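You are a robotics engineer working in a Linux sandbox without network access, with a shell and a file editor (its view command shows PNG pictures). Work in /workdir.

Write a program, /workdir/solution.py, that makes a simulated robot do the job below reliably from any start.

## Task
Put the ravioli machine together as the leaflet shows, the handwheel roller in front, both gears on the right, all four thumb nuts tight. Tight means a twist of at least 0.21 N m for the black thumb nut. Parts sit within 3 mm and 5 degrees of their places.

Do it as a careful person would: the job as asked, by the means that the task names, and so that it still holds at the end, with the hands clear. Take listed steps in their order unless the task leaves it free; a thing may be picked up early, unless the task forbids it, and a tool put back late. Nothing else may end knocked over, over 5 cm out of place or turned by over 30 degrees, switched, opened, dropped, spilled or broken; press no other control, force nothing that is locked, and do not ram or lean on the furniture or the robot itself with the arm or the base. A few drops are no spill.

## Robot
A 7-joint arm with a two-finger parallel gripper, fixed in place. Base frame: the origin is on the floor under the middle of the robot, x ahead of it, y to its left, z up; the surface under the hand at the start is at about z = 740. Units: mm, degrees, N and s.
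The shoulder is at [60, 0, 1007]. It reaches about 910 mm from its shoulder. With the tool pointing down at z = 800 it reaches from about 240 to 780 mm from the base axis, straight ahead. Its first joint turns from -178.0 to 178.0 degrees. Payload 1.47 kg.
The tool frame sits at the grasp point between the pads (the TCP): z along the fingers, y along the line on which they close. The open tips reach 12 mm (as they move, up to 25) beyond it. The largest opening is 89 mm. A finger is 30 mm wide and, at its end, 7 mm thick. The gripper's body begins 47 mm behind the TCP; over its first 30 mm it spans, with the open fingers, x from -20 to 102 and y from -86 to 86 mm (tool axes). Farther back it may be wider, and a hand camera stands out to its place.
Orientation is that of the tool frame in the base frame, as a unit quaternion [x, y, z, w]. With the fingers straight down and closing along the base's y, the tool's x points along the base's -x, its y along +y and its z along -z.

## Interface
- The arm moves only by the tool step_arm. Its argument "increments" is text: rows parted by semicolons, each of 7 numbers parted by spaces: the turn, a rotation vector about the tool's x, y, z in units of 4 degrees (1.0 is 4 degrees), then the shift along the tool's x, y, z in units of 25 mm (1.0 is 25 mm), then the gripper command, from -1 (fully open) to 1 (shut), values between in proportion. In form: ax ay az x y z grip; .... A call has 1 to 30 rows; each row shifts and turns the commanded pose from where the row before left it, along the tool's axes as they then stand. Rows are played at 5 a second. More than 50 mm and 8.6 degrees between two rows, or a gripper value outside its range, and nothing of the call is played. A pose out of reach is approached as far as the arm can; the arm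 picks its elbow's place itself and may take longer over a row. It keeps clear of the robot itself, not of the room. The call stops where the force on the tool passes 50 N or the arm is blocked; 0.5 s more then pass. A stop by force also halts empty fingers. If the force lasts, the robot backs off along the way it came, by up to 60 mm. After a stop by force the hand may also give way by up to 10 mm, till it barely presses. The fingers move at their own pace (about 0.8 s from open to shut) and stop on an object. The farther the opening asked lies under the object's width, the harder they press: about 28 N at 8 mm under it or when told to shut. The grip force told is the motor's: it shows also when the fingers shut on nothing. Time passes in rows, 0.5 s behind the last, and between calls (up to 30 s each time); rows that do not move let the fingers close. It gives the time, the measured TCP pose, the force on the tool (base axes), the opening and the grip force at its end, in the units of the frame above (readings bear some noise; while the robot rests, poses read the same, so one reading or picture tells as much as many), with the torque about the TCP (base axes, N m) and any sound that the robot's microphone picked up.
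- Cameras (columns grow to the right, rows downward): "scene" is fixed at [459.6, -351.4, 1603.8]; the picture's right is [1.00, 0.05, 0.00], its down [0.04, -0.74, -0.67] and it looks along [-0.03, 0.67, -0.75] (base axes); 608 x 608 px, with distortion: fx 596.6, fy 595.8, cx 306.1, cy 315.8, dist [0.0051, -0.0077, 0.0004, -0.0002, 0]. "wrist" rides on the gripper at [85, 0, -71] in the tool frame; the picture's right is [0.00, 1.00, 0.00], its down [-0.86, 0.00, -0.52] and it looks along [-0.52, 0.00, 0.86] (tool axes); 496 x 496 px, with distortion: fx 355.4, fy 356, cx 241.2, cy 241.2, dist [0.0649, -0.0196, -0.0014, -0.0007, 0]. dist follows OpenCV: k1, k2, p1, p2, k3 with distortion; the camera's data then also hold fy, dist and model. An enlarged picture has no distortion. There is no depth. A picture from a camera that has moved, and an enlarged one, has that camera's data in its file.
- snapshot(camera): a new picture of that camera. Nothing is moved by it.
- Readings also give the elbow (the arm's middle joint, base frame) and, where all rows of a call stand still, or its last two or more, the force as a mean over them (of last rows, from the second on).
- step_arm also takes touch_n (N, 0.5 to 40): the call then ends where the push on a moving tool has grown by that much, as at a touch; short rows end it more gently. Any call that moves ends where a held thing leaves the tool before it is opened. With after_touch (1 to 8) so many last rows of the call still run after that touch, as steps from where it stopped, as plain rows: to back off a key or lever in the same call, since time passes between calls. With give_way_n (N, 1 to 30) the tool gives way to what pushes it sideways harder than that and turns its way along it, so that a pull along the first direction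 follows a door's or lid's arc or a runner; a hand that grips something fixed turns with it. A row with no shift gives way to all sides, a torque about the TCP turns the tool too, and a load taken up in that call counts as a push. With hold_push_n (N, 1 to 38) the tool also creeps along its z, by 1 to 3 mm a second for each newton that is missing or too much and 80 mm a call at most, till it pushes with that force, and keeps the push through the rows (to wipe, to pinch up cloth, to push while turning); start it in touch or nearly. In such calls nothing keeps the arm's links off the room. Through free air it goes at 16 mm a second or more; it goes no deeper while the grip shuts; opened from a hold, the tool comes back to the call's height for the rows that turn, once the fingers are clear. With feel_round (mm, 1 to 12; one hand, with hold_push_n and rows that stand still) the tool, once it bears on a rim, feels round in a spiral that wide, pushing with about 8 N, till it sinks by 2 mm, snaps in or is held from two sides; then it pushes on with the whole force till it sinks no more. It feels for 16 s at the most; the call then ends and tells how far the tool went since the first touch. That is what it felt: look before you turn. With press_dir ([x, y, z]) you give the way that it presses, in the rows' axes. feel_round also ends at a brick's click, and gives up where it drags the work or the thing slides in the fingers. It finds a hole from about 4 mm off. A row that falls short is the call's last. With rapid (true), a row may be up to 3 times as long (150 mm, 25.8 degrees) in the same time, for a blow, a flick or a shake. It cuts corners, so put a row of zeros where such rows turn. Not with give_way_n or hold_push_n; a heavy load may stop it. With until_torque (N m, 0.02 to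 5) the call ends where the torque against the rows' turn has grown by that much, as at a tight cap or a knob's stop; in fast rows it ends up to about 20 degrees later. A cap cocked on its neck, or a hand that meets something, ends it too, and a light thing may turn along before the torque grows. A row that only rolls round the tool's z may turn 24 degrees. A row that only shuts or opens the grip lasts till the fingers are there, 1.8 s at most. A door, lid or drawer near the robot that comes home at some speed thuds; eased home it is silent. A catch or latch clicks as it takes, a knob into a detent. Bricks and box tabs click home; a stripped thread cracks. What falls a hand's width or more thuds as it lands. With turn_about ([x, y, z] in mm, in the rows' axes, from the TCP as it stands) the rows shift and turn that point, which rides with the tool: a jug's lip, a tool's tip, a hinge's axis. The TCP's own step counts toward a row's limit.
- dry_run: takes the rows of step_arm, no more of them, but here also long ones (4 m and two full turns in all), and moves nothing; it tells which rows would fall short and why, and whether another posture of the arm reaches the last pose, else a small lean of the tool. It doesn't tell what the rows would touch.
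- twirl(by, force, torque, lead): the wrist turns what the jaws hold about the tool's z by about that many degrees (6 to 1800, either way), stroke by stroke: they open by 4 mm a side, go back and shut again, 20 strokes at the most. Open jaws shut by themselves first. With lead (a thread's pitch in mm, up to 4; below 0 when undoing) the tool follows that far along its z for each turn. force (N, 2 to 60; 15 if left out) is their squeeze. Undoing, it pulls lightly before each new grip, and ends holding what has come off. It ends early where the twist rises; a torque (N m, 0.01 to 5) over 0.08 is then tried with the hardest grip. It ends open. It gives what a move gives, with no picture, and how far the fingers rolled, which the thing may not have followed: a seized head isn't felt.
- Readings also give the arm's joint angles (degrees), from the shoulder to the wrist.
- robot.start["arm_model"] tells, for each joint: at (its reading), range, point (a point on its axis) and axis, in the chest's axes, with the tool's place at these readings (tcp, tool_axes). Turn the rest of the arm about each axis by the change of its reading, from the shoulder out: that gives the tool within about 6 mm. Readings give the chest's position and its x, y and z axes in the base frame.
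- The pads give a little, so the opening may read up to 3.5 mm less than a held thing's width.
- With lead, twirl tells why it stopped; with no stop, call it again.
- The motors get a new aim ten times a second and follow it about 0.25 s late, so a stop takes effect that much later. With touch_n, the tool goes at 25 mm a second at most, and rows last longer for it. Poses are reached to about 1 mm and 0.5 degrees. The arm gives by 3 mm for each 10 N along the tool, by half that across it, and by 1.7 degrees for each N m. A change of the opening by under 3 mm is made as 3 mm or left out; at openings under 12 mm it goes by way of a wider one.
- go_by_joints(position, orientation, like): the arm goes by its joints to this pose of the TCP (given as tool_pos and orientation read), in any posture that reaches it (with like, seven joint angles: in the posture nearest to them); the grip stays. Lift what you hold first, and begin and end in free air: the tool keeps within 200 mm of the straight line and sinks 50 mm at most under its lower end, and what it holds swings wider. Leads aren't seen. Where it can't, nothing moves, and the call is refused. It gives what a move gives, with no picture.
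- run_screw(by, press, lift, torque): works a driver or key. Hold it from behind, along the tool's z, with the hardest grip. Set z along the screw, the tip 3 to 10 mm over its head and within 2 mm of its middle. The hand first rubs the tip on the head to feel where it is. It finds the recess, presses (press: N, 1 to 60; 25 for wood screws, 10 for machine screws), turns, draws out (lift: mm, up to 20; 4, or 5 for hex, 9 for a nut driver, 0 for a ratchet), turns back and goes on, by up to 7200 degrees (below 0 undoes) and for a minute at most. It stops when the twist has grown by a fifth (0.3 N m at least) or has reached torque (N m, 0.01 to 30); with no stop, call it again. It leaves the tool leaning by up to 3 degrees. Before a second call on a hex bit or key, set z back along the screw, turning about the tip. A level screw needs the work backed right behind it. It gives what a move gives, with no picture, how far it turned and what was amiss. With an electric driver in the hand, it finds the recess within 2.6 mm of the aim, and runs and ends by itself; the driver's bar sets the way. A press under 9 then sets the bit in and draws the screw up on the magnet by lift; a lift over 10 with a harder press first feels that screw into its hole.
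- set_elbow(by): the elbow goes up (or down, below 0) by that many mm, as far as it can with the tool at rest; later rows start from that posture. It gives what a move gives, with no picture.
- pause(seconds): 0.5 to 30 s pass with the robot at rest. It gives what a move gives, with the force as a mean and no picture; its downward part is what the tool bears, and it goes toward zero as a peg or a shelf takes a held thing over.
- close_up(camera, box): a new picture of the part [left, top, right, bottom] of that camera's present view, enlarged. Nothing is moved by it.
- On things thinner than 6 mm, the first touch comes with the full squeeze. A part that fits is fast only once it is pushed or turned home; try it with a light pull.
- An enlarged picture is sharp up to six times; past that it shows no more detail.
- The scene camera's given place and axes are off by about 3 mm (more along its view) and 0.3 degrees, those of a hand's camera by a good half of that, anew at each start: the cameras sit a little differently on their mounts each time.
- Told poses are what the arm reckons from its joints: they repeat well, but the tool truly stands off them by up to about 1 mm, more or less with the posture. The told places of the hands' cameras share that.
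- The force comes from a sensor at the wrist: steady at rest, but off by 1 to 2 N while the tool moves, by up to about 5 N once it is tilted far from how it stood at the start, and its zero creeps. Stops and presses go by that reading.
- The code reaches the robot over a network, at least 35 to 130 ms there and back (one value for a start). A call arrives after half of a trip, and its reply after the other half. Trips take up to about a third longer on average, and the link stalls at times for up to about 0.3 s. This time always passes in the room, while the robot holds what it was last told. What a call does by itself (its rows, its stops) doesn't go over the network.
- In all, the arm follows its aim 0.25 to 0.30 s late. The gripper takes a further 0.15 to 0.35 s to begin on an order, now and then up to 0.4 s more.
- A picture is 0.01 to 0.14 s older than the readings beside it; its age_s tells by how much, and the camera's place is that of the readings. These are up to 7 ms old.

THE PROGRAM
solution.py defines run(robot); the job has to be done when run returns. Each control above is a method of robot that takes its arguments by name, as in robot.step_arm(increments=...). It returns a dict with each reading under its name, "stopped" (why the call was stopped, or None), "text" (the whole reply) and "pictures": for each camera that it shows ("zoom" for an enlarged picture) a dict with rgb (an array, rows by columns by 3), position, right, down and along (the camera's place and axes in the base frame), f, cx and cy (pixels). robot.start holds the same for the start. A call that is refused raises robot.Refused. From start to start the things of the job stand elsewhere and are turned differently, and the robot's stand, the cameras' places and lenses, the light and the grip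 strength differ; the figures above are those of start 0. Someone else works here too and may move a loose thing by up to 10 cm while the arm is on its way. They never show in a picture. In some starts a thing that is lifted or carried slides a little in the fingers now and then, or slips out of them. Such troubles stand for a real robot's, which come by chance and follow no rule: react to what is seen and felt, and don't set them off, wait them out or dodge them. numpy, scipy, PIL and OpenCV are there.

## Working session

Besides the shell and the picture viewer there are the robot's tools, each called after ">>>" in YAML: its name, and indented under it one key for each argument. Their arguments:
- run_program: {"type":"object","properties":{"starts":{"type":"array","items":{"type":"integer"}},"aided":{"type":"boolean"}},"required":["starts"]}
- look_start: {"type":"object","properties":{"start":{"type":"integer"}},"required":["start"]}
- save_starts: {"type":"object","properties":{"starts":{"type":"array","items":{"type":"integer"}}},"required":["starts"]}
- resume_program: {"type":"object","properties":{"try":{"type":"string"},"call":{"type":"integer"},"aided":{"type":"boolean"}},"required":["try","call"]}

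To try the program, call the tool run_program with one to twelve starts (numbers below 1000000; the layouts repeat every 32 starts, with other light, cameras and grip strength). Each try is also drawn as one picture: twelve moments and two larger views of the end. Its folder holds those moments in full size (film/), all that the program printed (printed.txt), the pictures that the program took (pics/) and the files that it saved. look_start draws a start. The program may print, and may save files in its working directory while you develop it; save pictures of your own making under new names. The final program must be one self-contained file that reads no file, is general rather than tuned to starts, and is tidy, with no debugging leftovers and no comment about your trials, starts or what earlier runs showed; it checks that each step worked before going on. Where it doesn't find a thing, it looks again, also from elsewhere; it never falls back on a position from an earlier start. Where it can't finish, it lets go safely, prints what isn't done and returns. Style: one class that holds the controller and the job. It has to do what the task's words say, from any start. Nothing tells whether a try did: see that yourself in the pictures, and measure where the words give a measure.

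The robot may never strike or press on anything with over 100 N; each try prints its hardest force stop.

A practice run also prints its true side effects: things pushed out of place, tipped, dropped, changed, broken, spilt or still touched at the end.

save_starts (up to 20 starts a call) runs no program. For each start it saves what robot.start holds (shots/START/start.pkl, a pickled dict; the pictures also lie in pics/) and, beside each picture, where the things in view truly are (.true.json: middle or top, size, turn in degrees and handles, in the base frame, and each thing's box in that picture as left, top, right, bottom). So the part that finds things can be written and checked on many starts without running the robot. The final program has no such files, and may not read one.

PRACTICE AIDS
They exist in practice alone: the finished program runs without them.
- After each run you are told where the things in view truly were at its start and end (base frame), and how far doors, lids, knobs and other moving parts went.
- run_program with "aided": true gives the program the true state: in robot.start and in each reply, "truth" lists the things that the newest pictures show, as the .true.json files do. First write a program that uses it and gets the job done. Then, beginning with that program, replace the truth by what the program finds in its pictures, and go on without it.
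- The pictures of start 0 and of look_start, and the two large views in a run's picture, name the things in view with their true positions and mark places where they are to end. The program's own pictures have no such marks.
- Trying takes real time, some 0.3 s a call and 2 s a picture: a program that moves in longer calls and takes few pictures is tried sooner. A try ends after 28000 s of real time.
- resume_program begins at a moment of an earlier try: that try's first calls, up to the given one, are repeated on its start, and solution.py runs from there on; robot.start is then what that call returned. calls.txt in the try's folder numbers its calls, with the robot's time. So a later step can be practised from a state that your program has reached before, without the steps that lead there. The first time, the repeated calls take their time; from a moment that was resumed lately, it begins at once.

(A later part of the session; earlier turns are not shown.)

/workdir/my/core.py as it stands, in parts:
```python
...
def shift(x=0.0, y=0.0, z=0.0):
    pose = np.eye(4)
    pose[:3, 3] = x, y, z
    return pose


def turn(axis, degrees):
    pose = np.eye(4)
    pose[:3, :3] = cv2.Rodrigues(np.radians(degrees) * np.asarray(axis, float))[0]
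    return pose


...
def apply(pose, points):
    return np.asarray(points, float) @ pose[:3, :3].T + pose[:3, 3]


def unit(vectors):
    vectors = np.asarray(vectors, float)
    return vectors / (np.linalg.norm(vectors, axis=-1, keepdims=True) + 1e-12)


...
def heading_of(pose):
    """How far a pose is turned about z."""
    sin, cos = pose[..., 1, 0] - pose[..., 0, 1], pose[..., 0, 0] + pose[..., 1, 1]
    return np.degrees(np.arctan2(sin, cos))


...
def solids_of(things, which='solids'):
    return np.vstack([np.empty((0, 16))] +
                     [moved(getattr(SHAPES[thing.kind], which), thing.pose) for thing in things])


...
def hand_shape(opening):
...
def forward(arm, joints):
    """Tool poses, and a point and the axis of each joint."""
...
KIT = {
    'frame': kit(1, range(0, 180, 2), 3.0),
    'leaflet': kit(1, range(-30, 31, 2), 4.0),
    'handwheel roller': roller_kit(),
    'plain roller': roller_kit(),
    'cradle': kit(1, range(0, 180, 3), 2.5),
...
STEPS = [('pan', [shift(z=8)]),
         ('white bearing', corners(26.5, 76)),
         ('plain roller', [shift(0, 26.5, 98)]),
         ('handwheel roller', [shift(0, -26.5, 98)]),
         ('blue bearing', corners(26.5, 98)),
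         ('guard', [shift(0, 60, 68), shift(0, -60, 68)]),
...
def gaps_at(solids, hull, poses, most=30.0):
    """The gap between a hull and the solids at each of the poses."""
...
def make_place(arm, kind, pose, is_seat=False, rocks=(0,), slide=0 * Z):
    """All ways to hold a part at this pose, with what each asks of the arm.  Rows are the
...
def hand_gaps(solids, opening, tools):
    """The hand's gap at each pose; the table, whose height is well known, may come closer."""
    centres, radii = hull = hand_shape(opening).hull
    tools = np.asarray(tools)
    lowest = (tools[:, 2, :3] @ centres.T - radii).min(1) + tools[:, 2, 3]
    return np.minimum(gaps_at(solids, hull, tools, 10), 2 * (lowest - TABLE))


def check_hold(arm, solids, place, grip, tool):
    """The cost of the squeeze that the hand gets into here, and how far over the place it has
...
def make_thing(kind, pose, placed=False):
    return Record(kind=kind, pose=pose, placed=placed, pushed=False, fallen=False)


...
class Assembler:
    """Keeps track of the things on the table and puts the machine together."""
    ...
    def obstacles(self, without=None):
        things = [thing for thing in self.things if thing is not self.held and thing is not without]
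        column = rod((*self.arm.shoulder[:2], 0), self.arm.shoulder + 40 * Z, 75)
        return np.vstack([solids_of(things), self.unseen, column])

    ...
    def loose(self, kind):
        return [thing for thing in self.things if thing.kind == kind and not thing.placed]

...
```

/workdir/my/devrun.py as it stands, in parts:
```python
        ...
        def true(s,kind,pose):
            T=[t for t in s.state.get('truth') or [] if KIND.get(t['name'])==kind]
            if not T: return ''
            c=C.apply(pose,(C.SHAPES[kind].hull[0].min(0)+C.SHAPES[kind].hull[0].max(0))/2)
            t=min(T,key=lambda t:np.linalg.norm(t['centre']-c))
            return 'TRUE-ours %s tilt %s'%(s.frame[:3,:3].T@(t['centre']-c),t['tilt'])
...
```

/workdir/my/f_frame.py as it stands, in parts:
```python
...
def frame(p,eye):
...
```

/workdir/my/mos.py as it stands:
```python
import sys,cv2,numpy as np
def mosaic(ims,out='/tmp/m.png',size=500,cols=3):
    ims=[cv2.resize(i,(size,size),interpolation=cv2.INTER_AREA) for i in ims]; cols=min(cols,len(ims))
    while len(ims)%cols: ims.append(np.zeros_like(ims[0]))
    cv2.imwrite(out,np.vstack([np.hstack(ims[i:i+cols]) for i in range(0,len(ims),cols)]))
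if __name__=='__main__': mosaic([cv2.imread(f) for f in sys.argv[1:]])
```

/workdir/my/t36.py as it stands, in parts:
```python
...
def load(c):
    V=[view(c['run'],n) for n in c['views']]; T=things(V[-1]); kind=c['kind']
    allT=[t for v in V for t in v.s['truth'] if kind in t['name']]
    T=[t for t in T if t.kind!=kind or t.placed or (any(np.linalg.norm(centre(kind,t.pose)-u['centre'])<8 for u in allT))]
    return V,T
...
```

```bash
cd /workdir/my; cat sh.py; cat devrun.py; cat stub_solution.py; cat lg dr sb; ls ../runs/038_start19 | grep state; cat ../runs/038_start19/printed.txt | head -30
```

```text
import sys; sys.path.insert(0,'/workdir/my')
import pickle, glob, time, numpy as np, cv2, core as C
from core import *
from mos import mosaic
np.set_printoptions(precision=1,suppress=True,linewidth=200)
def shot(run,n):
    s=pickle.load(open(f'/workdir/runs/{run}/sh/{n:03d}.pkl','rb')); s['picture']['rgb']=cv2.imdecode(s['picture']['rgb'],1); return s
def shots(run): return sorted(int(f.split('/')[-1][:-4]) for f in glob.glob(f'/workdir/runs/{run}/sh/*'))
def view(run,n,mount=None):
    s=shot(run,n); p=s['picture']
    v=make_view(p,camera_pose(p)@(s['mount'] if mount is None else mount),moved(hand_shape(max(round(s['opening']),0)).solids[6:],s['tool'])); v.rgb=p['rgb']; v.s=s; return v
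def things(v): return [Record(kind=k,pose=p,placed=pl,pushed=False,fallen=False) for k,p,pl,h in v.s['things']]
def draw(v,items,others=np.empty((0,16)),k=2,crop=None):
    im=cv2.resize(v.rgb[:,:,::-1],None,fx=k,fy=k,interpolation=cv2.INTER_CUBIC)
    for i,(kind,pose) in enumerate(items):
        pts,_=visible_edges(v,SHAPES[kind],pose,others)
        if len(pts):
            for x,y in (project(v,apply(pose,pts))[0]+0.5)*k-0.5: cv2.circle(im,(int(round(x)),int(round(y))),1,[(0,255,0),(255,0,255),(255,255,0)][i%3],-1)
    if crop is not None:
        c,r=crop; r=int(k*r*v.focal[0]/np.linalg.norm(c-v.camera[:3,3])); x,y=project(v,np.array([c]))[0][0]*k
        im=cv2.getRectSubPix(im,(2*r,2*r),(float(np.clip(x,0,k*495)),float(np.clip(y,0,k*495))))
    return im
def six(P): return '%s %s'%(P[:3,3],rotation_vector(P))
"""dev harness: logs every call and the key measures; optional short cuts"""
import sys; sys.path.insert(0,'/workdir/my')
import contextlib, traceback, time, pickle, importlib, os
import numpy as np, cv2
np.set_printoptions(precision=1,suppress=True,linewidth=220,floatmode='fixed')
KIND={'white lower bearing':'white bearing','blue upper bearing':'blue bearing','catch pan':'pan','yellow finger guard':'guard','clamp bar':'bar','filling hopper':'hopper','black thumb nut':'nut','plain roller':'plain roller','handwheel roller':'handwheel roller'}
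SKIP=('time_s','tool_pos','orientation','wrist_force','torque','opening','gripper_force','joint angles','elbow','chest position','chest axes','truth','mean force','joints allow','stops so far')
def make(core,quick=0,resume=None,then=None,drops=None,wall=3000):
    T0=[time.time()]
    C=core
    def six(P): return '%s %s'%(P[:3,3],C.rotation_vector(P))
    mv=C.make_view
    def make_view(p,*a):
        v=mv(p,*a); v.rgb=p['rgb']; return v
    C.make_view=make_view
    class Dev(C.Assembler):
        n=0; npic=0; shots=[]
        def inF(s,P): return C.inverse(s.frame)@P if s.frame is not None else P
        def call(s,control,**a):
            s.n+=1; old=s.state
            if time.time()>T0[0]+wall: raise TimeoutError('wall guard')
            try: return super().call(control,**a)
            finally:
                r=s.state
                if control=='snapshot': s.npic+=1
                elif r is not old:
                    extra=[l for l in r['text'].split('\n') if not l.startswith(SKIP) and 'as much as was asked' not in l]
                    print('   #%d %.0fs %s%s %s F%s w%.1f%s %s'%(s.n,r['time_s'],control[:5],'t' if 'touch_n' in a else 'FEEL' if 'feel_round' in a else '',s.inF(s.tool)[:3,3],np.array(r['wrist_force']),r['opening'],' TOUCH' if 'as much as' in (r['stopped'] or '') else '',extra or ''))
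                else: s.n-=1; print('REFUSED',control,np.array(a.get('like',[])),'from',np.array(s.state['joint angles']))
        def look(s):
            v=super().look(); v.n=s.n; s.last=v; s.seen=getattr(s,'seen',[])+[s.n]
            p=s.state['pictures']['wrist']; os.makedirs('sh',exist_ok=True)
            pickle.dump(dict(n=s.n,picture={**p,'rgb':cv2.imencode('.jpg',p['rgb'],[1,97,cv2.IMWRITE_JPEG_SAMPLING_FACTOR,cv2.IMWRITE_JPEG_SAMPLING_FACTOR_444])[1]},tool=s.tool,opening=s.state['opening'],mount=s.mount,truth=s.state.get('truth'),frame=s.frame,
                things=[(t.kind,t.pose.copy(),t.placed,t is s.held) for t in s.things]),open('sh/%03d.pkl'%s.n,'wb'))
            return v
        def true(s,kind,pose):
            T=[t for t in s.state.get('truth') or [] if KIND.get(t['name'])==kind]
            if not T: return ''
            c=C.apply(pose,(C.SHAPES[kind].hull[0].min(0)+C.SHAPES[kind].hull[0].max(0))/2)
            t=min(T,key=lambda t:np.linalg.norm(t['centre']-c))
            return 'TRUE-ours %s tilt %s'%(s.frame[:3,:3].T@(t['centre']-c),t['tilt'])
        def note(s,name,things):
            v=s.last; k=2; im=cv2.resize(v.rgb[:,:,::-1],None,fx=k,fy=k,interpolation=cv2.INTER_CUBIC)
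            for kind,pose,others in things:
                pts,_=C.visible_edges(v,C.SHAPES[kind],pose,others)
                if len(pts):
                    for x,y in (C.project(v,C.apply(pose,pts))[0]+0.5)*k-0.5: cv2.circle(im,(int(round(x)),int(round(y))),1,(0,255,0),-1)
            cv2.imwrite('n%03d_%s.jpg'%(s.n,name.replace(' ','')),im)
        def gather(s,views,area,*a):
            old=list(s.things); t=time.process_time(); r=super().gather(views,area,*a)
            new=[t for t in s.things if not any(t is o for o in old)]
            print('gather %d views %.0fs:'%(len(views),time.process_time()-t),' '.join('%s%s%s%s'%(t.kind[:3],s.inF(t.pose)[:3,3].round().astype(int),'' if t.pose[2,2]>.99 else 'up%s'%t.pose[2,:3],'c%.0f'%(100*C.credit(t.kind,t.pose,views,s.walls(t))) if a else '') for t in new),'lacking',[k for k in C.KIT if s.lacking(k)])
            if views and len(new)<6: s.note('gather',[(t.kind,t.pose,s.walls(t)) for t in new])
            return r
        def recheck(s,thing,views):
            old=list(s.things); super().recheck(thing,views)
            if not any(t is thing for t in s.things):
                print('gather recheck:','-'+thing.kind[:3],*['->%s%s'%(s.inF(t.pose)[:3,3].round().astype(int),t.pose[2,:3]) for t in s.things if not any(t is o for o in old)])
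        def go_on(s):
            for kind,seat in s.to_do(): s.fill(kind,seat)
        def measure_frame(s,pose):
            r=super().measure_frame(pose); print('frame',six(s.frame) if r else 'Error','mount',six(s.mount)); return r
        def install(s,kind,seat,doubt):
            keep={k:v for k,v in vars(s).items() if k not in('robot','last')}; keep['state']={k:v for k,v in s.state.items() if k!='pictures'}
            pickle.dump(keep,open('state_%03d.pkl'%s.n,'wb')); s.last_state=s.n
            return super().install(kind,seat,doubt)
        def recover(s,kind,seat):
            s.call('snapshot',camera='scene')
            T=[t for t in s.state.get('truth') or [] if KIND.get(t['name'])==kind]
            print('RECOVER spot',C.apply(C.inverse(s.frame),s.spot),'truth',' '.join('%s/%s'%(C.apply(C.inverse(s.frame),t['centre']).round().astype(int),t['tilt']) for t in T))
            if drops and s.lacking(kind) and not s.held:
                known=[C.apply(t.pose,C.SHAPES[kind].hull[0].mean(0)) for t in s.things if t.kind==kind]
                new=[t for t in T if all(np.linalg.norm(t['centre']-k)>16 for k in known)]
                print('CASE',s.n,kind,[(C.apply(C.inverse(s.frame),t['centre']).round(),t['tilt']) for t in new])
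                s.seen=[]; n=s.n; spot=s.spot; super().recover(kind,seat)
                pickle.dump(dict(kind=kind,views=s.seen[-4:],truth=new,spot=spot,state=s.last_state),open('case_%03d.pkl'%n,'wb'))
            else: super().recover(kind,seat)
        def choose(s,parts,seat,doubt):
            t=time.process_time(); a,b,part=r=super().choose(parts,seat,doubt)
            print('== #%d %s -> %s  from %s w%d c%.1f tilt%.0f | %s drop %.1f tilt%.0f (%.0fs cpu)'%(s.n,part.kind,s.inF(seat)[:3,3],s.inF(part.pose)[:3,3],a.grip.width,a.grip.cost,np.degrees(np.arccos(min(1,-a.tool[2,2]))),'seat' if b.is_seat else 'STAGE',b.drop,np.degrees(np.arccos(min(1,-b.tool[2,2]))),time.process_time()-t))
            return r
        def line_up(s,part,hold):
            old=part.pose; n=s.npic
            try: r=super().line_up(part,hold); return r
            finally:
                if s.npic>n:
                    print('line_up moved',six(C.inverse(old)@part.pose),'credit %.2f'%C.credit(part.kind,part.pose,[s.last],s.walls(part)),s.true(part.kind,part.pose))
                    s.note('line_'+part.kind,[(part.kind,part.pose,s.walls(part))])
        def sight_held(s,view):
            old=s.in_hand; super().sight_held(view); p=s.held
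            d=C.shift(z=-18)@s.in_hand@C.inverse(old)@C.shift(z=18)
            print('in hand moved',six(d),'credit %.2f'%C.credit(p.kind,p.pose,[view],s.walls(p)),s.true(p.kind,p.pose))
            s.note('held_'+p.kind,[(p.kind,p.pose,s.walls(p)),('frame',s.frame,s.walls(s.things[0]))])
        def frame_error(s,view):
            e=super().frame_error(view); print('frame error',six(C.inverse(s.frame)@e@s.frame)); return e
        def sits(s,part,seat):
            if part.kind=='nut' and s.skipped: part.pose,part.placed=seat,True; return True
            sf=C.seat_fit
            def seat_fit(kind,at,views,others):
                sure,pose=r=sf(kind,at,views,others)
                print('SEEN%d %s off'%(len(views),kind),six(C.inverse(at)@pose),'credit %.2f'%sure,s.true(kind,seat))
                s.note('seen_'+kind,[(kind,pose,others)]); return r
            C.seat_fit=seat_fit
            try: return super().sits(part,seat)
            finally: C.seat_fit=sf
        def tighten(s):
            s.skipped=sum(t.kind=='nut' and t.placed for t in s.things)>=4-quick
            if not s.skipped: return super().tighten()
            s.held=None; return True
        # fault injection (practice only): the harness opens the fingers by itself
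        armed=None
        def fumble(s):
            part=s.held; print('FUMBLE',part.kind,'at',s.inF(part.pose)[:3,3])
            g=1-(s.opening+7)/44.4; s.n+=1; s.armed=None
            s.robot.step_arm(increments='0 0 0 0 0 0 %.3f; 0 0 0 0 0 0 %.3f; 0 0 0 0 0 -0.4 %.3f'%(g,g,g))
            s.step([np.zeros(6)]*3)
        def lift(s,part,hold):
            if s.armed==0:
                s.move(C.raised(s.tool,s.rng.uniform(30,42)),touch=20); s.fumble()
            super().lift(part,hold)
        def swing(s,pose,joints):
            if s.armed and s.held:
                f=max(s.armed-0.25,0)/0.75; q=np.array(s.state['joint angles']); q=q+f*(joints-q); s.armed=None
                if f: super().swing(C.forward(s.arm,q[None])[0][0],q)
                s.fumble()
            super().swing(pose,joints)
        def drill(s):
            s.rng=np.random.default_rng(int(abs(s.robot.start['pictures']['wrist']['f'])*1e3)+drops.get('seed',0))
            s.find_frame(); s.survey()
            for kind,seat in s.to_do():
                if kind not in drops: continue
                try:
                    times,low,high=drops[kind]
                    for k in range(int(times+s.rng.random())):
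                        s.armed=max(s.rng.uniform(low,high),0)
                        for _ in range(4):
                            if not s.loose(kind): s.seek(kind)
                            try: s.install(kind,seat,[])
                            except C.Setback as e:
                                print('Setback:',e); s.recover(kind,seat)
                            if s.armed is None: break
                    s.armed=None
                    if any(k==kind and np.allclose(x,seat) for k,x in s.to_do()): s.fill(kind,seat)
                except C.Setback as e: print('SKIP',kind,e); s.armed=None; return
    def run(robot):
        with open('log.txt','w',buffering=1) as f, contextlib.redirect_stdout(f):
            t=T0[0]=time.time()
            if resume:
                d=Dev.__new__(Dev); vars(d).update(pickle.load(open(resume,'rb'))); d.robot=robot; d.state={**d.state,**robot.start}
            else: d=Dev(robot)
            try: (then or (Dev.go_on if resume else Dev.drill if drops else Dev.assemble))(d)
            except C.Setback as e: print('GIVE UP',e)
            except Exception: traceback.print_exc(file=f)
            try: d.finish()
            except Exception: traceback.print_exc(file=f)
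            print('END robot %.0fs wall %.0fs'%(d.state['time_s'],time.time()-t))
    run.Dev=Dev
    return run
import sys; sys.path.insert(0,'/workdir/my')
import core, devrun
run = devrun.make(core, quick=0, wall=4500)
#!/bin/bash
# lg RUN START [from [to]] : log lines (calls from..to) ; without from: summary
f=/workdir/runs/$1_start$2/log.txt
if [ "$3" = s ]; then awk '/^==/{last=$0} /Setback|REFUSED|heard|GIVE|END|Error|Not done|together|STAGE|FEEL/{ if(last!="" && $0!=last) print last; last=""; print}' $f | uniq | cut -c1-150 | head -${4:-24}
elif [ -z "$3" ]; then grep -vE "^   #|^frame error|^gather" $f | cut -c1-170
else awk -v a=$3 -v b=${4:-99999} '/^   #/{n=substr($1,2)+0} n>=a&&n<=b' $f | cut -c1-210; fi
#!/usr/bin/env python3
"""dr RUN START [from to]: compact story of a drill"""
import sys,re
L=open('/workdir/runs/%s_start%s/log.txt'%tuple(sys.argv[1:3])).read().split('\n'); out=[]; n=0
a,b=(map(int,sys.argv[3:5]) if len(sys.argv)>3 else (0,1e9))
sq=lambda s:re.sub(r'\s+',' ',re.sub(r'(\d)\.\d?(?=[ \]])',r'\1',s)).replace('[ ','[')
for l in L:
    if l.startswith('   #'): n=int(l.split()[0][1:])
    if not a<=n<=b: continue
    if l.startswith('FUMBLE'): e='\n#%d DROP '%n+sq(l[7:])
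    elif l.startswith('CASE'): e='=> '+sq(l[l.index('['):]).replace('array','').replace('(','').replace(')','')
    elif l.startswith('gather') and n>25: e=re.sub(r'\s+',' ',l.split(':',1)[1].split('lacking')[0].strip()).replace('[ ','[').replace('-0.0','0').replace('.0','')
    elif l.startswith('Setback') and 'slipped' not in l: e='!%s'%' '.join(w for w in l[9:].rstrip('.').split() if w not in('the','a'))[-22:]
    elif l.startswith('==') and 'STAGE' in l: e='stage'
    elif l.startswith(('SKIP','Traceback')): e='#%d '%n+l[:10]
    else: continue
    if e and e not in out[-3:]: out.append(e)
print(' '.join(out))
#!/bin/bash
# sb RUN : setbacks of all starts of a run
for d in /workdir/runs/$1_start*; do echo "--- $(basename $d)"; awk '/^   #/{n=$1} /Setback|heard|GIVE|END|Error|Not done|together/{print n, $0}' $d/log.txt | sed 's/ F\[.*\] w/ w/' | cut -c1-120 | awk '{k=$0; sub(/^[^ ]* /,"",k); if(k!=p) print; p=k}' | head -${2:-12}; done
state_021.pkl
state_033.pkl
state_062.pkl
state_076.pkl
state_090.pkl
state_104.pkl
state_120.pkl
state_127.pkl
state_145.pkl
state_151.pkl
state_156.pkl
state_161.pkl
state_166.pkl
state_171.pkl
state_176.pkl
state_181.pkl
state_186.pkl
state_191.pkl
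state_196.pkl
state_201.pkl
state_206.pkl
state_211.pkl
```

View /workdir/runs/038_start19/film.png

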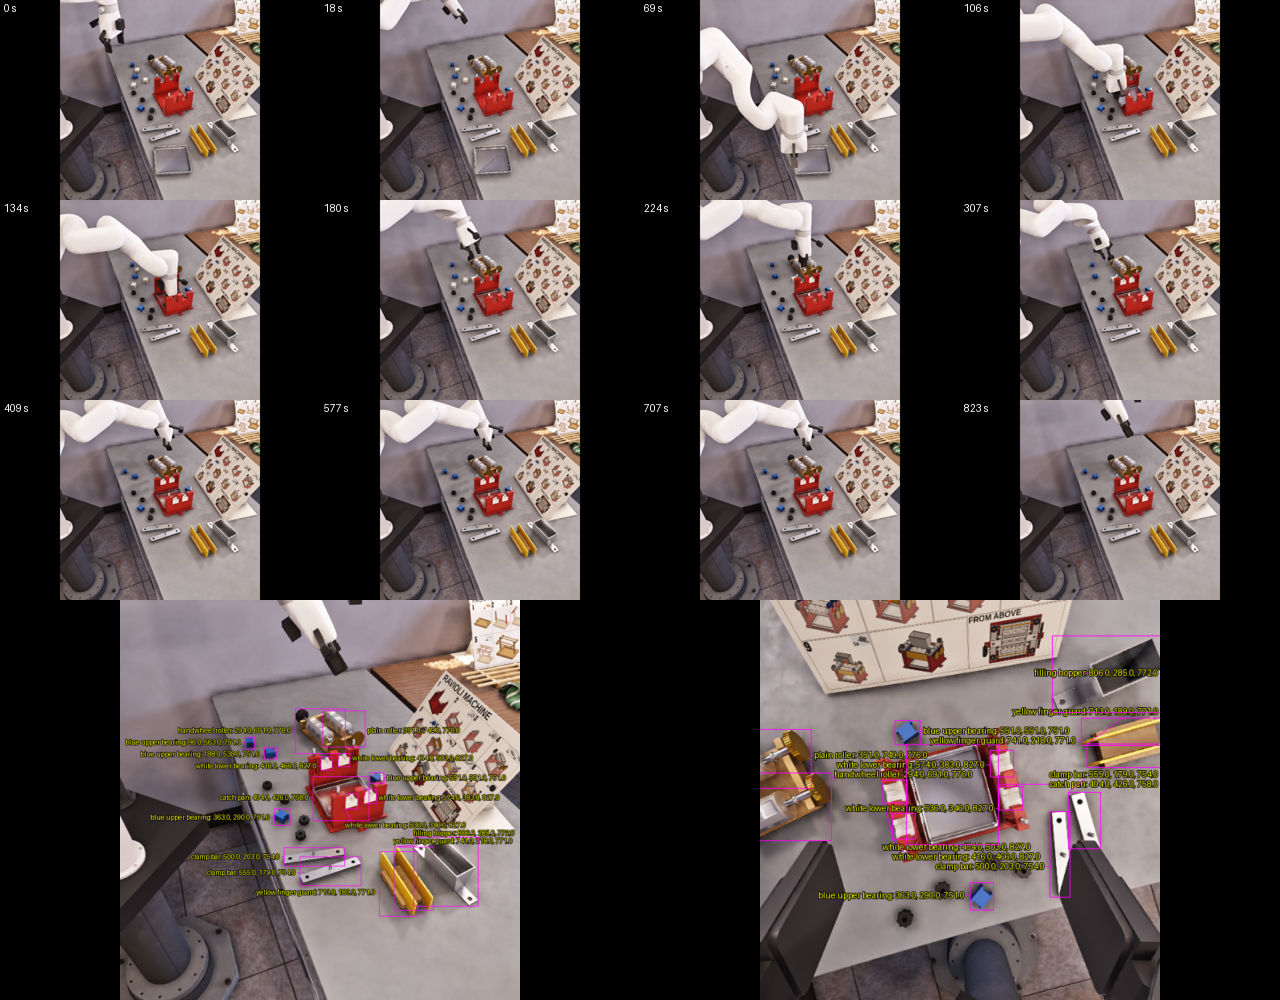

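```bash
cd /workdir/my; cat > t60.py <<'E'
from sh import *
d=C.Assembler.__new__(C.Assembler); vars(d).update(pickle.load(open('/workdir/runs/038_start19/state_145.pkl','rb')))
arm=d.arm
print('shoulder',arm.shoulder,'links',arm.links,'stretch',arm.stretch, 'limits',arm.limits.T)
for t in d.things: print(t.kind,t.pose[:3,3],'%.0f'%heading_of(t.pose),'r=%.0f'%np.linalg.norm((t.pose[:3,3]-arm.shoulder)[:2]),'bearing %.0f'%np.degrees(np.arctan2(*(t.pose[:3,3]-arm.shoulder)[1::-1])))
for kind in ('plain roller','handwheel roller'):
    p=d.loose(kind)[0]; seat=d.frame@dict(STEPS)[kind][0]
    src=make_place(arm,kind,p.pose); tgt=make_place(arm,kind,seat,True)
    print(kind,np.isfinite(src.cost).sum(),np.isfinite(tgt.cost).sum())
    S=d.obstacles(p)
    for i in range(48):
        ok=np.flatnonzero(np.isfinite(src.cost[i]))
        if len(ok):
            ch=[check_hold(arm,S,src,KIT[kind].grips[g],src.tools[i,g])[0] for g in ok]
            gaps=hand_gaps(S,62,src.tools[i,ok])
            print(i,i*7.5,len(ok),'clear',np.isfinite(ch).sum(),'best gap %.1f'%gaps.max(), 'cost %.1f'%src.cost[i,ok].min())
E
python t60.py
```

```text
shoulder [  59.8    0.1 1007. ] links [297.7 351.2] stretch 648.8146258873148 limits [[-175. -116. -175.   -3. -175.  -95. -175.]
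 [ 175.  118.  175.  181.  175.  178.  175.]]
frame [495.3 424.3 740. ] -45 r=608 bearing 44
leaflet [669.6 548.1 740. ] -51 r=820 bearing 42
plain roller [345.5 753.4 776. ] -34 r=806 bearing 69
cradle [323.6 719.5 740. ] -34 r=766 bearing 70
guard [741.7 217.5 746. ] -45 r=716 bearing 18
rack [727.6 203.6 740. ] -44 r=698 bearing 17
hopper [806.9 286.  740. ] -37 r=800 bearing 21
bar [500.1 203.4 740. ] 124 r=485 bearing 25
blue bearing [101.9 654.5 740. ] 28 r=656 bearing 86
blue bearing [362.5 290.9 740. ] 80 r=420 bearing 44
blue bearing [551.3 550.5 740. ] 66 r=738 bearing 48
blue bearing [188.7 538.1 740. ] -49 r=553 bearing 77
white bearing [454.  503.3 816. ] -45 r=639 bearing 52
nut [262.1 389.5 740. ] -48 r=439 bearing 63
nut [425.3 302.4 740. ] -11 r=474 bearing 40
nut [338.1 355.6 740. ] -30 r=451 bearing 52
nut [440.6 249.3 740. ] -37 r=455 bearing 33
guard [713.3 190.5 746. ] -45 r=681 bearing 16
bar [555.1 179.2 740. ] -44 r=527 bearing 20
pan [495.3 424.3 748. ] -45 r=608 bearing 44
handwheel roller [300.3 687.7 776. ] -34 r=728 bearing 71
white bearing [416.5 465.8 816. ] -45 r=587 bearing 53
white bearing [574.  382.8 816. ] -45 r=641 bearing 37
white bearing [536.5 345.4 816. ] -45 r=589 bearing 36
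plain roller 369 1094
3 22.5 48 clear 0 best gap -2.6 cost 1.0
4 30.0 70 clear 0 best gap -11.9 cost 0.4
5 37.5 78 clear 0 best gap -18.6 cost 0.3
6 45.0 27 clear 0 best gap -22.2 cost 0.4
7 52.5 30 clear 0 best gap -22.2 cost 0.7
8 60.0 61 clear 0 best gap -20.3 cost 0.4
9 67.5 55 clear 0 best gap -20.3 cost 0.3
handwheel roller 665 1265
0 0.0 30 clear 28 best gap 9.6 cost 1.7
1 7.5 60 clear 58 best gap 10.0 cost 0.4
2 15.0 80 clear 78 best gap 10.0 cost 0.3
3 22.5 90 clear 87 best gap 10.0 cost 0.2
4 30.0 90 clear 87 best gap 10.0 cost 0.1
5 37.5 54 clear 36 best gap 5.2 cost 0.2
6 45.0 45 clear 12 best gap 0.9 cost 0.3
7 52.5 72 clear 0 best gap -2.0 cost 0.2
8 60.0 72 clear 0 best gap -2.4 cost 0.3
9 67.5 72 clear 0 best gap -15.5 cost 0.4
```

```bash
cd /workdir; ls shots | tr '\n' ' '; ls shots/0 shots/0/pics; python - <<'E'
import json,glob,numpy as np
for s in sorted(int(p.split('/')[-1]) for p in glob.glob('/workdir/shots/*')):
    T={}
    for f in glob.glob(f'/workdir/shots/{s}/pics/*.true.json'):
        J=json.load(open(f))
        J=J if isinstance(J,list) else J.get('things',J)
        for t in J:
            c=t.get('centre')
            if c: T[(t['name'],round(c[0]),round(c[1]))]=np.hypot(c[0]-60,c[1])
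    def m(n): 
        v=[r for k,r in T.items() if n in k[0]]
        return '%4.0f'%max(v) if v else '   -'
    print(s,*[n[:5]+m(n) for n in ('frame','plain','handwheel','guard','hopper','pan','bearing','bar','nut')])
E
grep -h -E "roller" runs/03[0-5]_*/log.txt | grep -E "FUMBLE|CASE|STAGE" | cut -c1-150 | head -20
```

```text
0 1 10 11 12 13 14 15 2 3 32 33 34 35 4 5 6 7 8 9 shots/0:
pics
start.pkl

shots/0/pics:
000_scene.json
000_scene.png
000_scene.true.json
000_wrist.json
000_wrist.png
000_wrist.true.json
0 frame   - plain 738 handw 675 guard 675 hoppe 706 pan 547 beari 749 bar 505 nut 517
1 frame   - plain 669 handw 610 guard 567 hoppe 733 pan 527 beari 721 bar 411 nut   -
2 frame   - plain 751 handw 674 guard 734 hoppe 869 pan 634 beari 785 bar 524 nut   -
3 frame   - plain 713 handw 650 guard 601 hoppe 636 pan 528 beari 784 bar 426 nut   -
4 frame   - plain 683 handw 614 guard 654 hoppe 832 pan 559 beari 636 bar 659 nut   -
5 frame   - plain 590 handw 524 guard 574 hoppe 752 pan 690 beari 631 bar 511 nut   -
6 frame   - plain 643 handw 578 guard 649 hoppe 606 pan 646 beari 738 bar 468 nut   -
7 frame   - plain 785 handw 718 guard 704 hoppe 670 pan 663 beari 699 bar 546 nut   -
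8 frame   - plain 703 handw 638 guard 648 hoppe 785 pan 688 beari 703 bar 451 nut   -
9 frame   - plain 682 handw 620 guard 588 hoppe 713 pan 691 beari 663 bar 636 nut   -
10 frame   - plain 746 handw 681 guard 772 hoppe 701 pan 654 beari 787 bar 574 nut   -
11 frame   - plain 632 handw 578 guard 731 hoppe 639 pan 621 beari 688 bar 567 nut   -
12 frame   - plain 571 handw 494 guard 800 hoppe 854 pan 794 beari 648 bar 606 nut   -
13 frame   - plain 680 handw 620 guard 612 hoppe 757 pan 615 beari 668 bar 465 nut   -
14 frame   - plain 634 handw 570 guard 662 hoppe 800 pan 584 beari 683 bar 636 nut   -
15 frame   - plain 660 handw 595 guard 635 hoppe 655 pan 548 beari 638 bar 491 nut   -
32 frame   - plain 738 handw 675 guard 675 hoppe 706 pan 547 beari 808 bar 505 nut   -
33 frame   - plain 669 handw 610 guard 567 hoppe 733 pan 527 beari 721 bar 411 nut   -
34 frame   - plain 751 handw 674 guard 734 hoppe 869 pan 634 beari 785 bar 524 nut   -
35 frame   - plain 713 handw 650 guard 601 hoppe 636 pan 528 beari 784 bar 426 nut   -
FUMBLE plain roller at [-330.8  110.8  106.4]
CASE 329 plain roller [(array([-322.0,  111.0,   36.0]), 45)]
FUMBLE handwheel roller at [-329.4   32.1  175.9]
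CASE 375 handwheel roller [(array([-328.0,   98.0,   44.0]), 52)]
CASE 391 handwheel roller [(array([-330.0,  118.0,   36.0]), 98)]
FUMBLE plain roller at [-328.6   99.2  176.8]
CASE 209 plain roller [(array([-320.0,   99.0,   36.0]), 42)]
FUMBLE handwheel roller at [-328.2   19.4  175.7]
CASE 243 handwheel roller [(array([-328.0,   18.0,   36.0]), 9)]
CASE 274 handwheel roller [(array([ -7.0, -25.0,  91.0]), 17)]
CASE 466 handwheel roller [(array([ -6.0, -25.0,  91.0]), 141)]
FUMBLE plain roller at [-279.7   33.9   77.4]
CASE 387 plain roller [(array([-272.0,   31.0,   36.0]), 9)]
FUMBLE handwheel roller at [-292.4  -47.2   71.5]
CASE 421 handwheel roller [(array([-300.0,  -49.0,   36.0]), 20)]
CASE 463 handwheel roller [(array([ -8.0, -31.0, 101.0]), 43)]
FUMBLE plain roller at [-319.5   88.8   76.2]
CASE 213 plain roller [(array([-312.0,   89.0,   36.0]), 45)]
FUMBLE handwheel roller at [-317.0    8.9   70.9]
CASE 246 handwheel roller [(array([-326.0,    8.0,   36.0]), 99)]
```

```bash
cd /workdir/runs; sed -n '148,162p' 037_start22/calls.txt | cut -c1-330; ls 037_start22 037_start22/film; cat 037_start22/printed.txt; ls 039*; cat 039*/printed.txt | cut -c1-400 | head -30; tail -5 039*/calls.txt | cut -c1-300
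```

```text
148 354.3 s step_arm
149 356.3 s step_arm
150 358.5 s step_arm
151 358.6 s snapshot
152 364.0 s step_arm
153 366.0 s step_arm
154 367.8 s go_by_joints
155 369.4 s step_arm
156 371.0 s go_by_joints
157 372.6 s step_arm
158 372.7 s snapshot
159 375.8 s go_by_joints
160 375.8 s snapshot
161 381.9 s step_arm
162 385.1 s go_by_joints
037_start22:
calls.txt
film
film.png
pics
printed.txt
solution.py

037_start22/film:
00_0s.png
01_62s.png
02_96s.png
03_145s.png
04_219s.png
05_304s.png
06_376s.png
07_519s.png
08_784s.png
09_1139s.png
10_1266s.png
11_1528s.png
Setback: the force on the tool passed its limit at 87 N (the readings are from after the stop); the commanded pose is now the measured one.
The machine is put together.
calls.txt
film
film.png
pics
printed.txt
solution.py
time_s: 369.0
tool_pos: [125.0, 494.6, 894.0]
orientation: [0.813, 0.582, 0.0, 0.001]
wrist_force: [0.4, 0.6, 0.5]
torque: [-0.08, 0.08, 0.01]
opening: 34.8
gripper_force: 0.1
joint angles: [79.9, 10.2, 2.8, 117.1, -0.8, 52.8, 11.9]
elbow: [76.0, 101.8, 1286.1]
chest position: [-0.0, 0.0, 1007.1]
chest axes: [[1.0, 0.0001, 0.0], [-0.0001, 1.0, 0.0], [0.0, 0.0, 1.0]]
151 358.8 s snapshot
152 364.3 s step_arm
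153 366.2 s step_arm
154 369.0 s go_by_joints
155 369.1 s snapshot
```

```bash
cd /workdir/my; ls ../runs/037_start22/pics | sed -n '1,200p' | tr '\n' ' ' | cut -c1-1500; echo; cat > t61.py <<'E'
from sh import *
import json
d=C.Assembler.__new__(C.Assembler); vars(d).update(pickle.load(open('/workdir/runs/038_start19/state_145.pkl','rb')))
arm=d.arm
a=np.array([13.4,-8.8,-3.7,159.0,-53.6,-38.0,-62.9]); b=np.array([79.9,10.2,2.8,117.1,-0.8,52.8,11.9])
L=np.linspace(a,b,11); T,P,A=forward(arm,L)
for q,t,p in zip(L,T,P):
    w=t[:3,3]-T[0,:3,3]; u=unit(T[-1,:3,3]-T[0,:3,3])
    print(q,t[:3,3],t[:3,2],'dev %.0f'%np.linalg.norm(w-(w@u)*u),'cam',apply(t,(90,0,-81)),'wrist',p[5])
E
python t61.py
```

```text
000_scene.json 000_scene.png 000_wrist.json 000_wrist.png 001_scene.json 001_scene.png 003_wrist.json 003_wrist.png 006_wrist.json 006_wrist.png 008_wrist.json 008_wrist.png 011_wrist.json 011_wrist.png 013_wrist.json 013_wrist.png 016_wrist.json 016_wrist.png 018_wrist.json 018_wrist.png 020_wrist.json 020_wrist.png 022_wrist.json 022_wrist.png 025_wrist.json 025_wrist.png 029_wrist.json 029_wrist.png 031_wrist.json 031_wrist.png 035_wrist.json 035_wrist.png 038_wrist.json 038_wrist.png 040_wrist.json 040_wrist.png 044_wrist.json 044_wrist.png 053_wrist.json 053_wrist.png 077_wrist.json 077_wrist.png 081_wrist.json 081_wrist.png 089_wrist.json 089_wrist.png 095_wrist.json 095_wrist.png 098_wrist.json 098_wrist.png 106_wrist.json 106_wrist.png 110_wrist.json 110_wrist.png 115_wrist.json 115_wrist.png 123_wrist.json 123_wrist.png 128_wrist.json 128_wrist.png 132_wrist.json 132_wrist.png 140_wrist.json 140_wrist.png 145_wrist.json 145_wrist.png 150_wrist.json 150_wrist.png 158_wrist.json 158_wrist.png 163_wrist.json 163_wrist.png 166_wrist.json 166_wrist.png 178_wrist.json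 178_wrist.png 183_wrist.json 183_wrist.png 190_wrist.json 190_wrist.png 193_wrist.json 193_wrist.png 196_wrist.json 196_wrist.png 203_wrist.json 203_wrist.png 207_wrist.json 207_wrist.png 210_wrist.json 210_wrist.png 217_wrist.json 217_wrist.png 221_wrist.json 221_wrist.png 225_wrist.json 225_wrist.png 232_wrist.json 232_wrist.png 236_wrist.json 236_wrist.png 241_wrist.json 241_wrist.png 248_wrist.json 248_wr

[ 13.4  -8.8  -3.7 159.  -53.6 -38.  -62.9] [451.9 240.5 981.8] [ 0.6  0.6 -0.5] dev 0 cam [ 338.6  254.6 1022.2] wrist [ 300.9   41.2 1045.8]
[ 20.1  -6.9  -3.1 154.8 -48.3 -28.9 -55.4] [463.4 268.9 969.8] [ 0.6  0.6 -0.6] dev 31 cam [ 357.4  292.  1023.7] wrist [ 312.8   77.3 1055.1]
[ 26.7  -5.   -2.4 150.6 -43.  -19.8 -47.9] [466.7 300.1 958.7] [ 0.6  0.5 -0.6] dev 59 cam [ 370.5  331.9 1025. ] wrist [ 318.8  116.9 1064.5]
[ 33.4  -3.1  -1.8 146.4 -37.8 -10.8 -40.5] [460.7 333.5 948. ] [ 0.5  0.5 -0.7] dev 82 cam [ 376.6  373.3 1025.5] wrist [ 318.1  159.  1074. ]
[ 40.   -1.2  -1.1 142.2 -32.5  -1.7 -33. ] [444.4 367.7 937.5] [ 0.5  0.4 -0.8] dev 99 cam [ 374.6  414.8 1024.4] wrist [ 310.3  202.3 1083.4]
[ 46.6   0.7  -0.5 138.1 -27.2   7.4 -25.5] [417.2 401.4 927.1] [ 0.4  0.4 -0.8] dev 109 cam [ 363.4  455.1 1021.3] wrist [ 295.2  245.7 1092.9]
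[ 53.3   2.6   0.2 133.9 -21.9  16.5 -18. ] [378.7 432.7 917. ] [ 0.4  0.3 -0.9] dev 110 cam [ 342.2  492.6 1015.7] wrist [ 272.6  287.8 1102.4]
[ 60.    4.5   0.8 129.7 -16.6  25.6 -10.5] [329.1 459.8 907.8] [ 0.3  0.3 -0.9] dev 101 cam [ 310.4  525.7 1007.7] wrist [ 242.8  327.4 1111.9]
[ 66.6   6.4   1.5 125.5 -11.4  34.6  -3.1] [269.2 480.5 900.2] [ 0.2  0.2 -1. ] dev 80 cam [267.9 552.5 997.5] wrist [ 206.1  363.3 1121.4]
[ 73.2   8.3   2.2 121.3  -6.1  43.7   4.4] [200.3 492.6 895. ] [ 0.1  0.1 -1. ] dev 46 cam [215.2 571.1 986. ] wrist [ 163.3  394.3 1130.8]
[ 79.9  10.2   2.8 117.1  -0.8  52.8  11.9] [124.5 494.2 893.4] [ 0. -0. -1.] dev 0 cam [153.3 579.6 974.3] wrist [ 114.9  419.4 1140.2]
```

View /workdir/runs/037_start22/film.png

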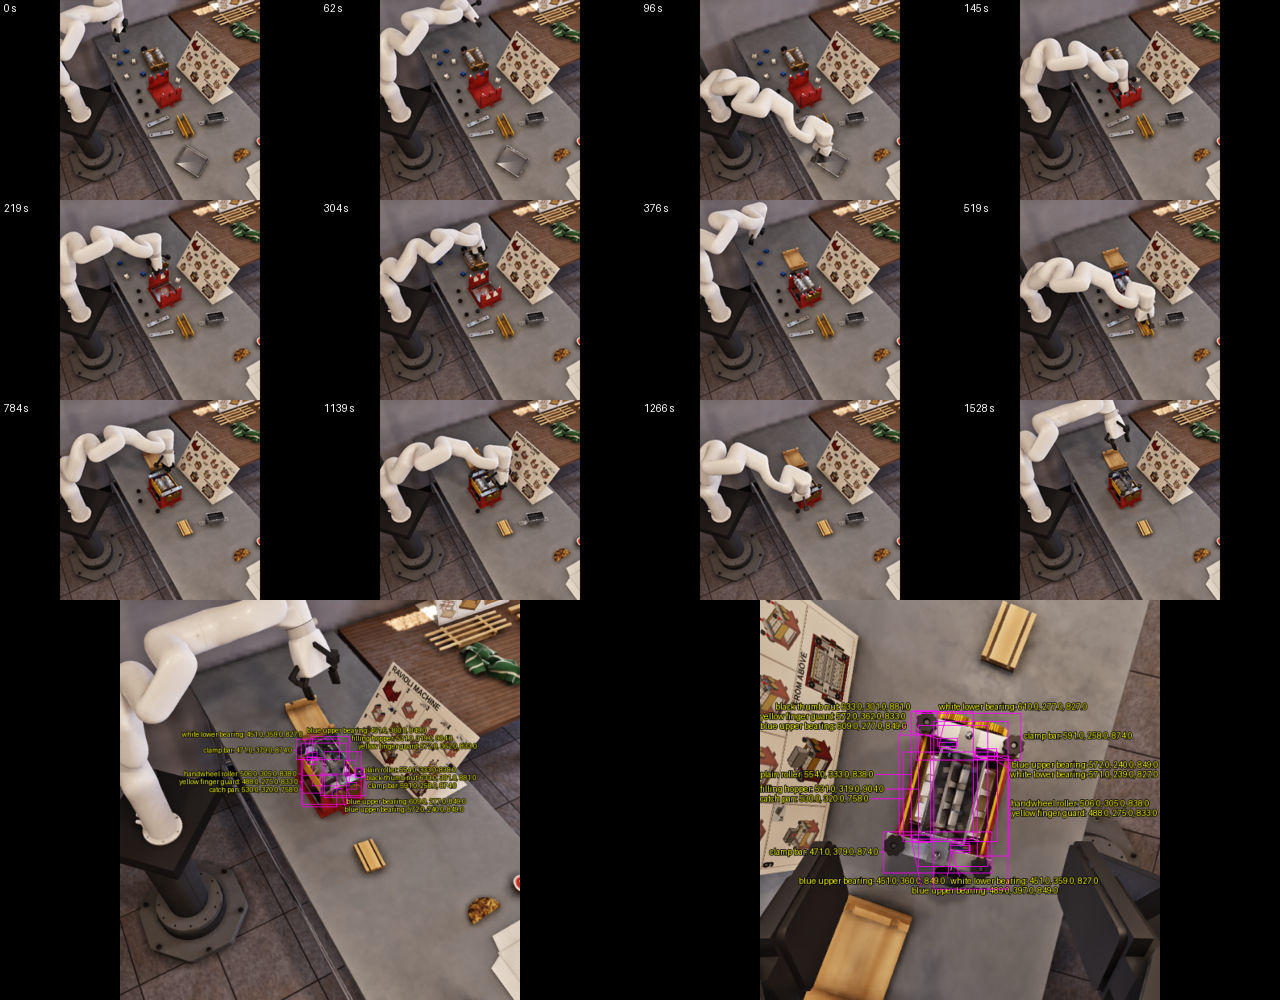

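```bash
cd /workdir/runs; grep snapshot 037_start22/calls.txt | awk '{printf "%s ",$1}'; echo; echo; ls 037_start22/pics/*.png | sed 's/.*\///; s/_.*//' | tr '\n' ' '; echo; wc -l 037_start22/calls.txt; cat 037_start22/pics/158_wrist.json | tr -d ' \n' | cut -c1-700; echo; ls 039*/pics; sed -n '120,200p' 037_start22/calls.txt | awk '{printf "%s:%s%s ",$1,$2,substr($4,1,2)}'
```

```text
1 3 5 7 9 11 13 15 17 19 21 24 26 29 31 33 36 43 62 65 71 76 79 85 89 93 100 104 108 115 119 124 131 135 138 147 151 158 160 163 169 173 176 182 186 189 196 200 204 211 215 218 221 228 232 235 238 245 249 252 259 263 268 274 278 283 290 299 303 310 318 323 330 338 342 349 355 361 369 372 379 383 386 

000 000 001 003 006 008 011 013 016 018 020 022 025 029 031 035 038 040 044 053 077 081 089 095 098 106 110 115 123 128 132 140 145 150 158 163 166 178 183 190 193 196 203 207 210 217 221 225 232 236 241 248 253 256 259 267 271 274 277 285 289 292 300 304 309 316 320 325 333 345 349 356 367 372 379 389 394 401 407 413 423 426 433 437 440 
386 037_start22/calls.txt
{"position":[495.1,404.5,965.1],"right":[0.7022,0.7009,-0.1256],"down":[0.6506,-0.5598,0.5133],"along":[0.2894,-0.4421,-0.849],"f":355.4,"cx":241.2,"cy":241.2,"fy":356.0,"dist":[0.0649,-0.0196,-0.0014,-0.0007,0],"model":"radial","age_s":0.088}

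186_scene.json
186_scene.png
120:290.6st 121:293.1go 122:295.7st 123:297.1st 124:297.1sn 125:302.2st 126:304.1st 127:306.9st 128:308.5st 129:310.1go 130:314.7st 131:314.8sn 132:319.6st 133:320.8st 134:323.0st 135:323.0sn 136:325.4go 137:326.6st 138:326.6sn 139:331.7st 140:333.7st 141:336.5st 142:338.5st 143:340.2go 144:341.4go 145:342.6go 146:349.4st 147:349.5sn 148:354.3st 149:356.3st 150:358.5st 151:358.6sn 152:364.0st 153:366.0st 154:367.8go 155:369.4st 156:371.0go 157:372.6st 158:372.7sn 159:375.8go 160:375.8sn 161:381.9st 162:385.1go 163:385.1sn 164:389.9st 165:391.3st 166:394.1st 167:395.7go 168:398.7st 169:398.8sn 170:402.6st 171:403.8st 172:406.0st 173:406.1sn 174:412.8go 175:414.1st 176:414.2sn 177:418.9st 178:420.1st 179:422.9st 180:425.4go 181:428.4st 182:428.4sn 183:431.9st 184:433.1st 185:435.1st 186:435.1sn 187:440.6go 188:441.9st 189:442.0sn 190:446.7st 191:447.9st 192:450.7st 193:452.6st 194:455.0go 195:458.0st 196:458.1sn 197:460.7st 198:461.9st 199:464.1st 200:464.1sn 
```

```bash
cd /workdir/my; cat >> t61.py <<'E'
F=shift(530,319.5,740)@turn(Z,-45)
th=[make_thing('frame',F)]+[make_thing(k,F@s) for k,ss in STEPS[:4] for s in ss]
S=solids_of(th); H=hand_shape(35).hull
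t=np.linspace(0,1,61)[:,None]
g=gaps_at(S,H,forward(arm,a+t*(b-a))[0],100); print(g.min(),t[g.argmin()])
g=gaps_at(S,hand_shape(58).hull,forward(arm,a+t*(b-a))[0],100); print(g.min(),t[g.argmin()])
for j in range(7):
    r=[]
    for lead in (-.2,-.1,.1,.2):
        tt=np.tile(t,7); tt[:,j]=np.clip(tt[:,j]+lead*np.sin(np.pi*t[:,0]),0,1)
        r.append(gaps_at(S,H,forward(arm,a+tt*(b-a))[0],100).min())
    print(j,np.array(r))
# straight line in space
from scipy.spatial.transform import Slerp
R=Slerp([0,1],Rotation.from_matrix(T[[0,-1],:3,:3]))(t[:,0]).as_matrix(); PP=np.tile(np.eye(4),(61,1,1)); PP[:,:3,:3]=R; PP[:,:3,3]=T[0,:3,3]+t*(T[-1,:3,3]-T[0,:3,3])
print('cart',gaps_at(S,H,PP,100).min())
E
python t61.py | tail -10; grep -h go_by -A0 ../runs/036_start141/log.txt | head -5; cat ../runs/037_start22/pics/190_wrist.json | tr -d ' \n' | cut -c1-200
```

```text
23.57192859951087 [0.4]
15.683727117592314 [0.3]
0 [15.  20.  29.4 34.5]
1 [53.8 38.4 10.6 -1. ]
2 [23.  23.4 23.9 24.5]
3 [-6.8 -3.5 63.9 89.4]
4 [15.3 19.4 27.6 30.9]
5 [80.1 56.1 -3.8 -5.6]
6 [22.5 23.  24.6 25.9]
cart 67.12769038948743
   #2 2s go_by [ 372.3  353.2 1114.9] F[-0.3  0.0 -0.1] w88.8 
   #4 4s go_by [ 368.3  441.7 1009.5] F[ 0.0  0.0 -0.1] w88.8 
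   #6 6s go_by [ 411.2  335.7 1009.8] F[-0.4  0.1  0.2] w88.8 
   #8 11s go_by [ 332.1  370.8 1010.4] F[0.0 0.2 0.1] w88.8 
   #10 13s go_by [487.0 357.0 988.7] F[-0.1 -0.4 -0.6] w88.8 
{"position":[174.6,542.9,1073.3],"right":[0.9576,-0.2668,-0.1087],"down":[-0.2455,-0.9531,0.1773],"along":[-0.151,-0.143,-0.9782],"f":355.4,"cx":241.2,"cy":241.2,"fy":356.0,"dist":[0.0649,-0.0196,-0.0
```

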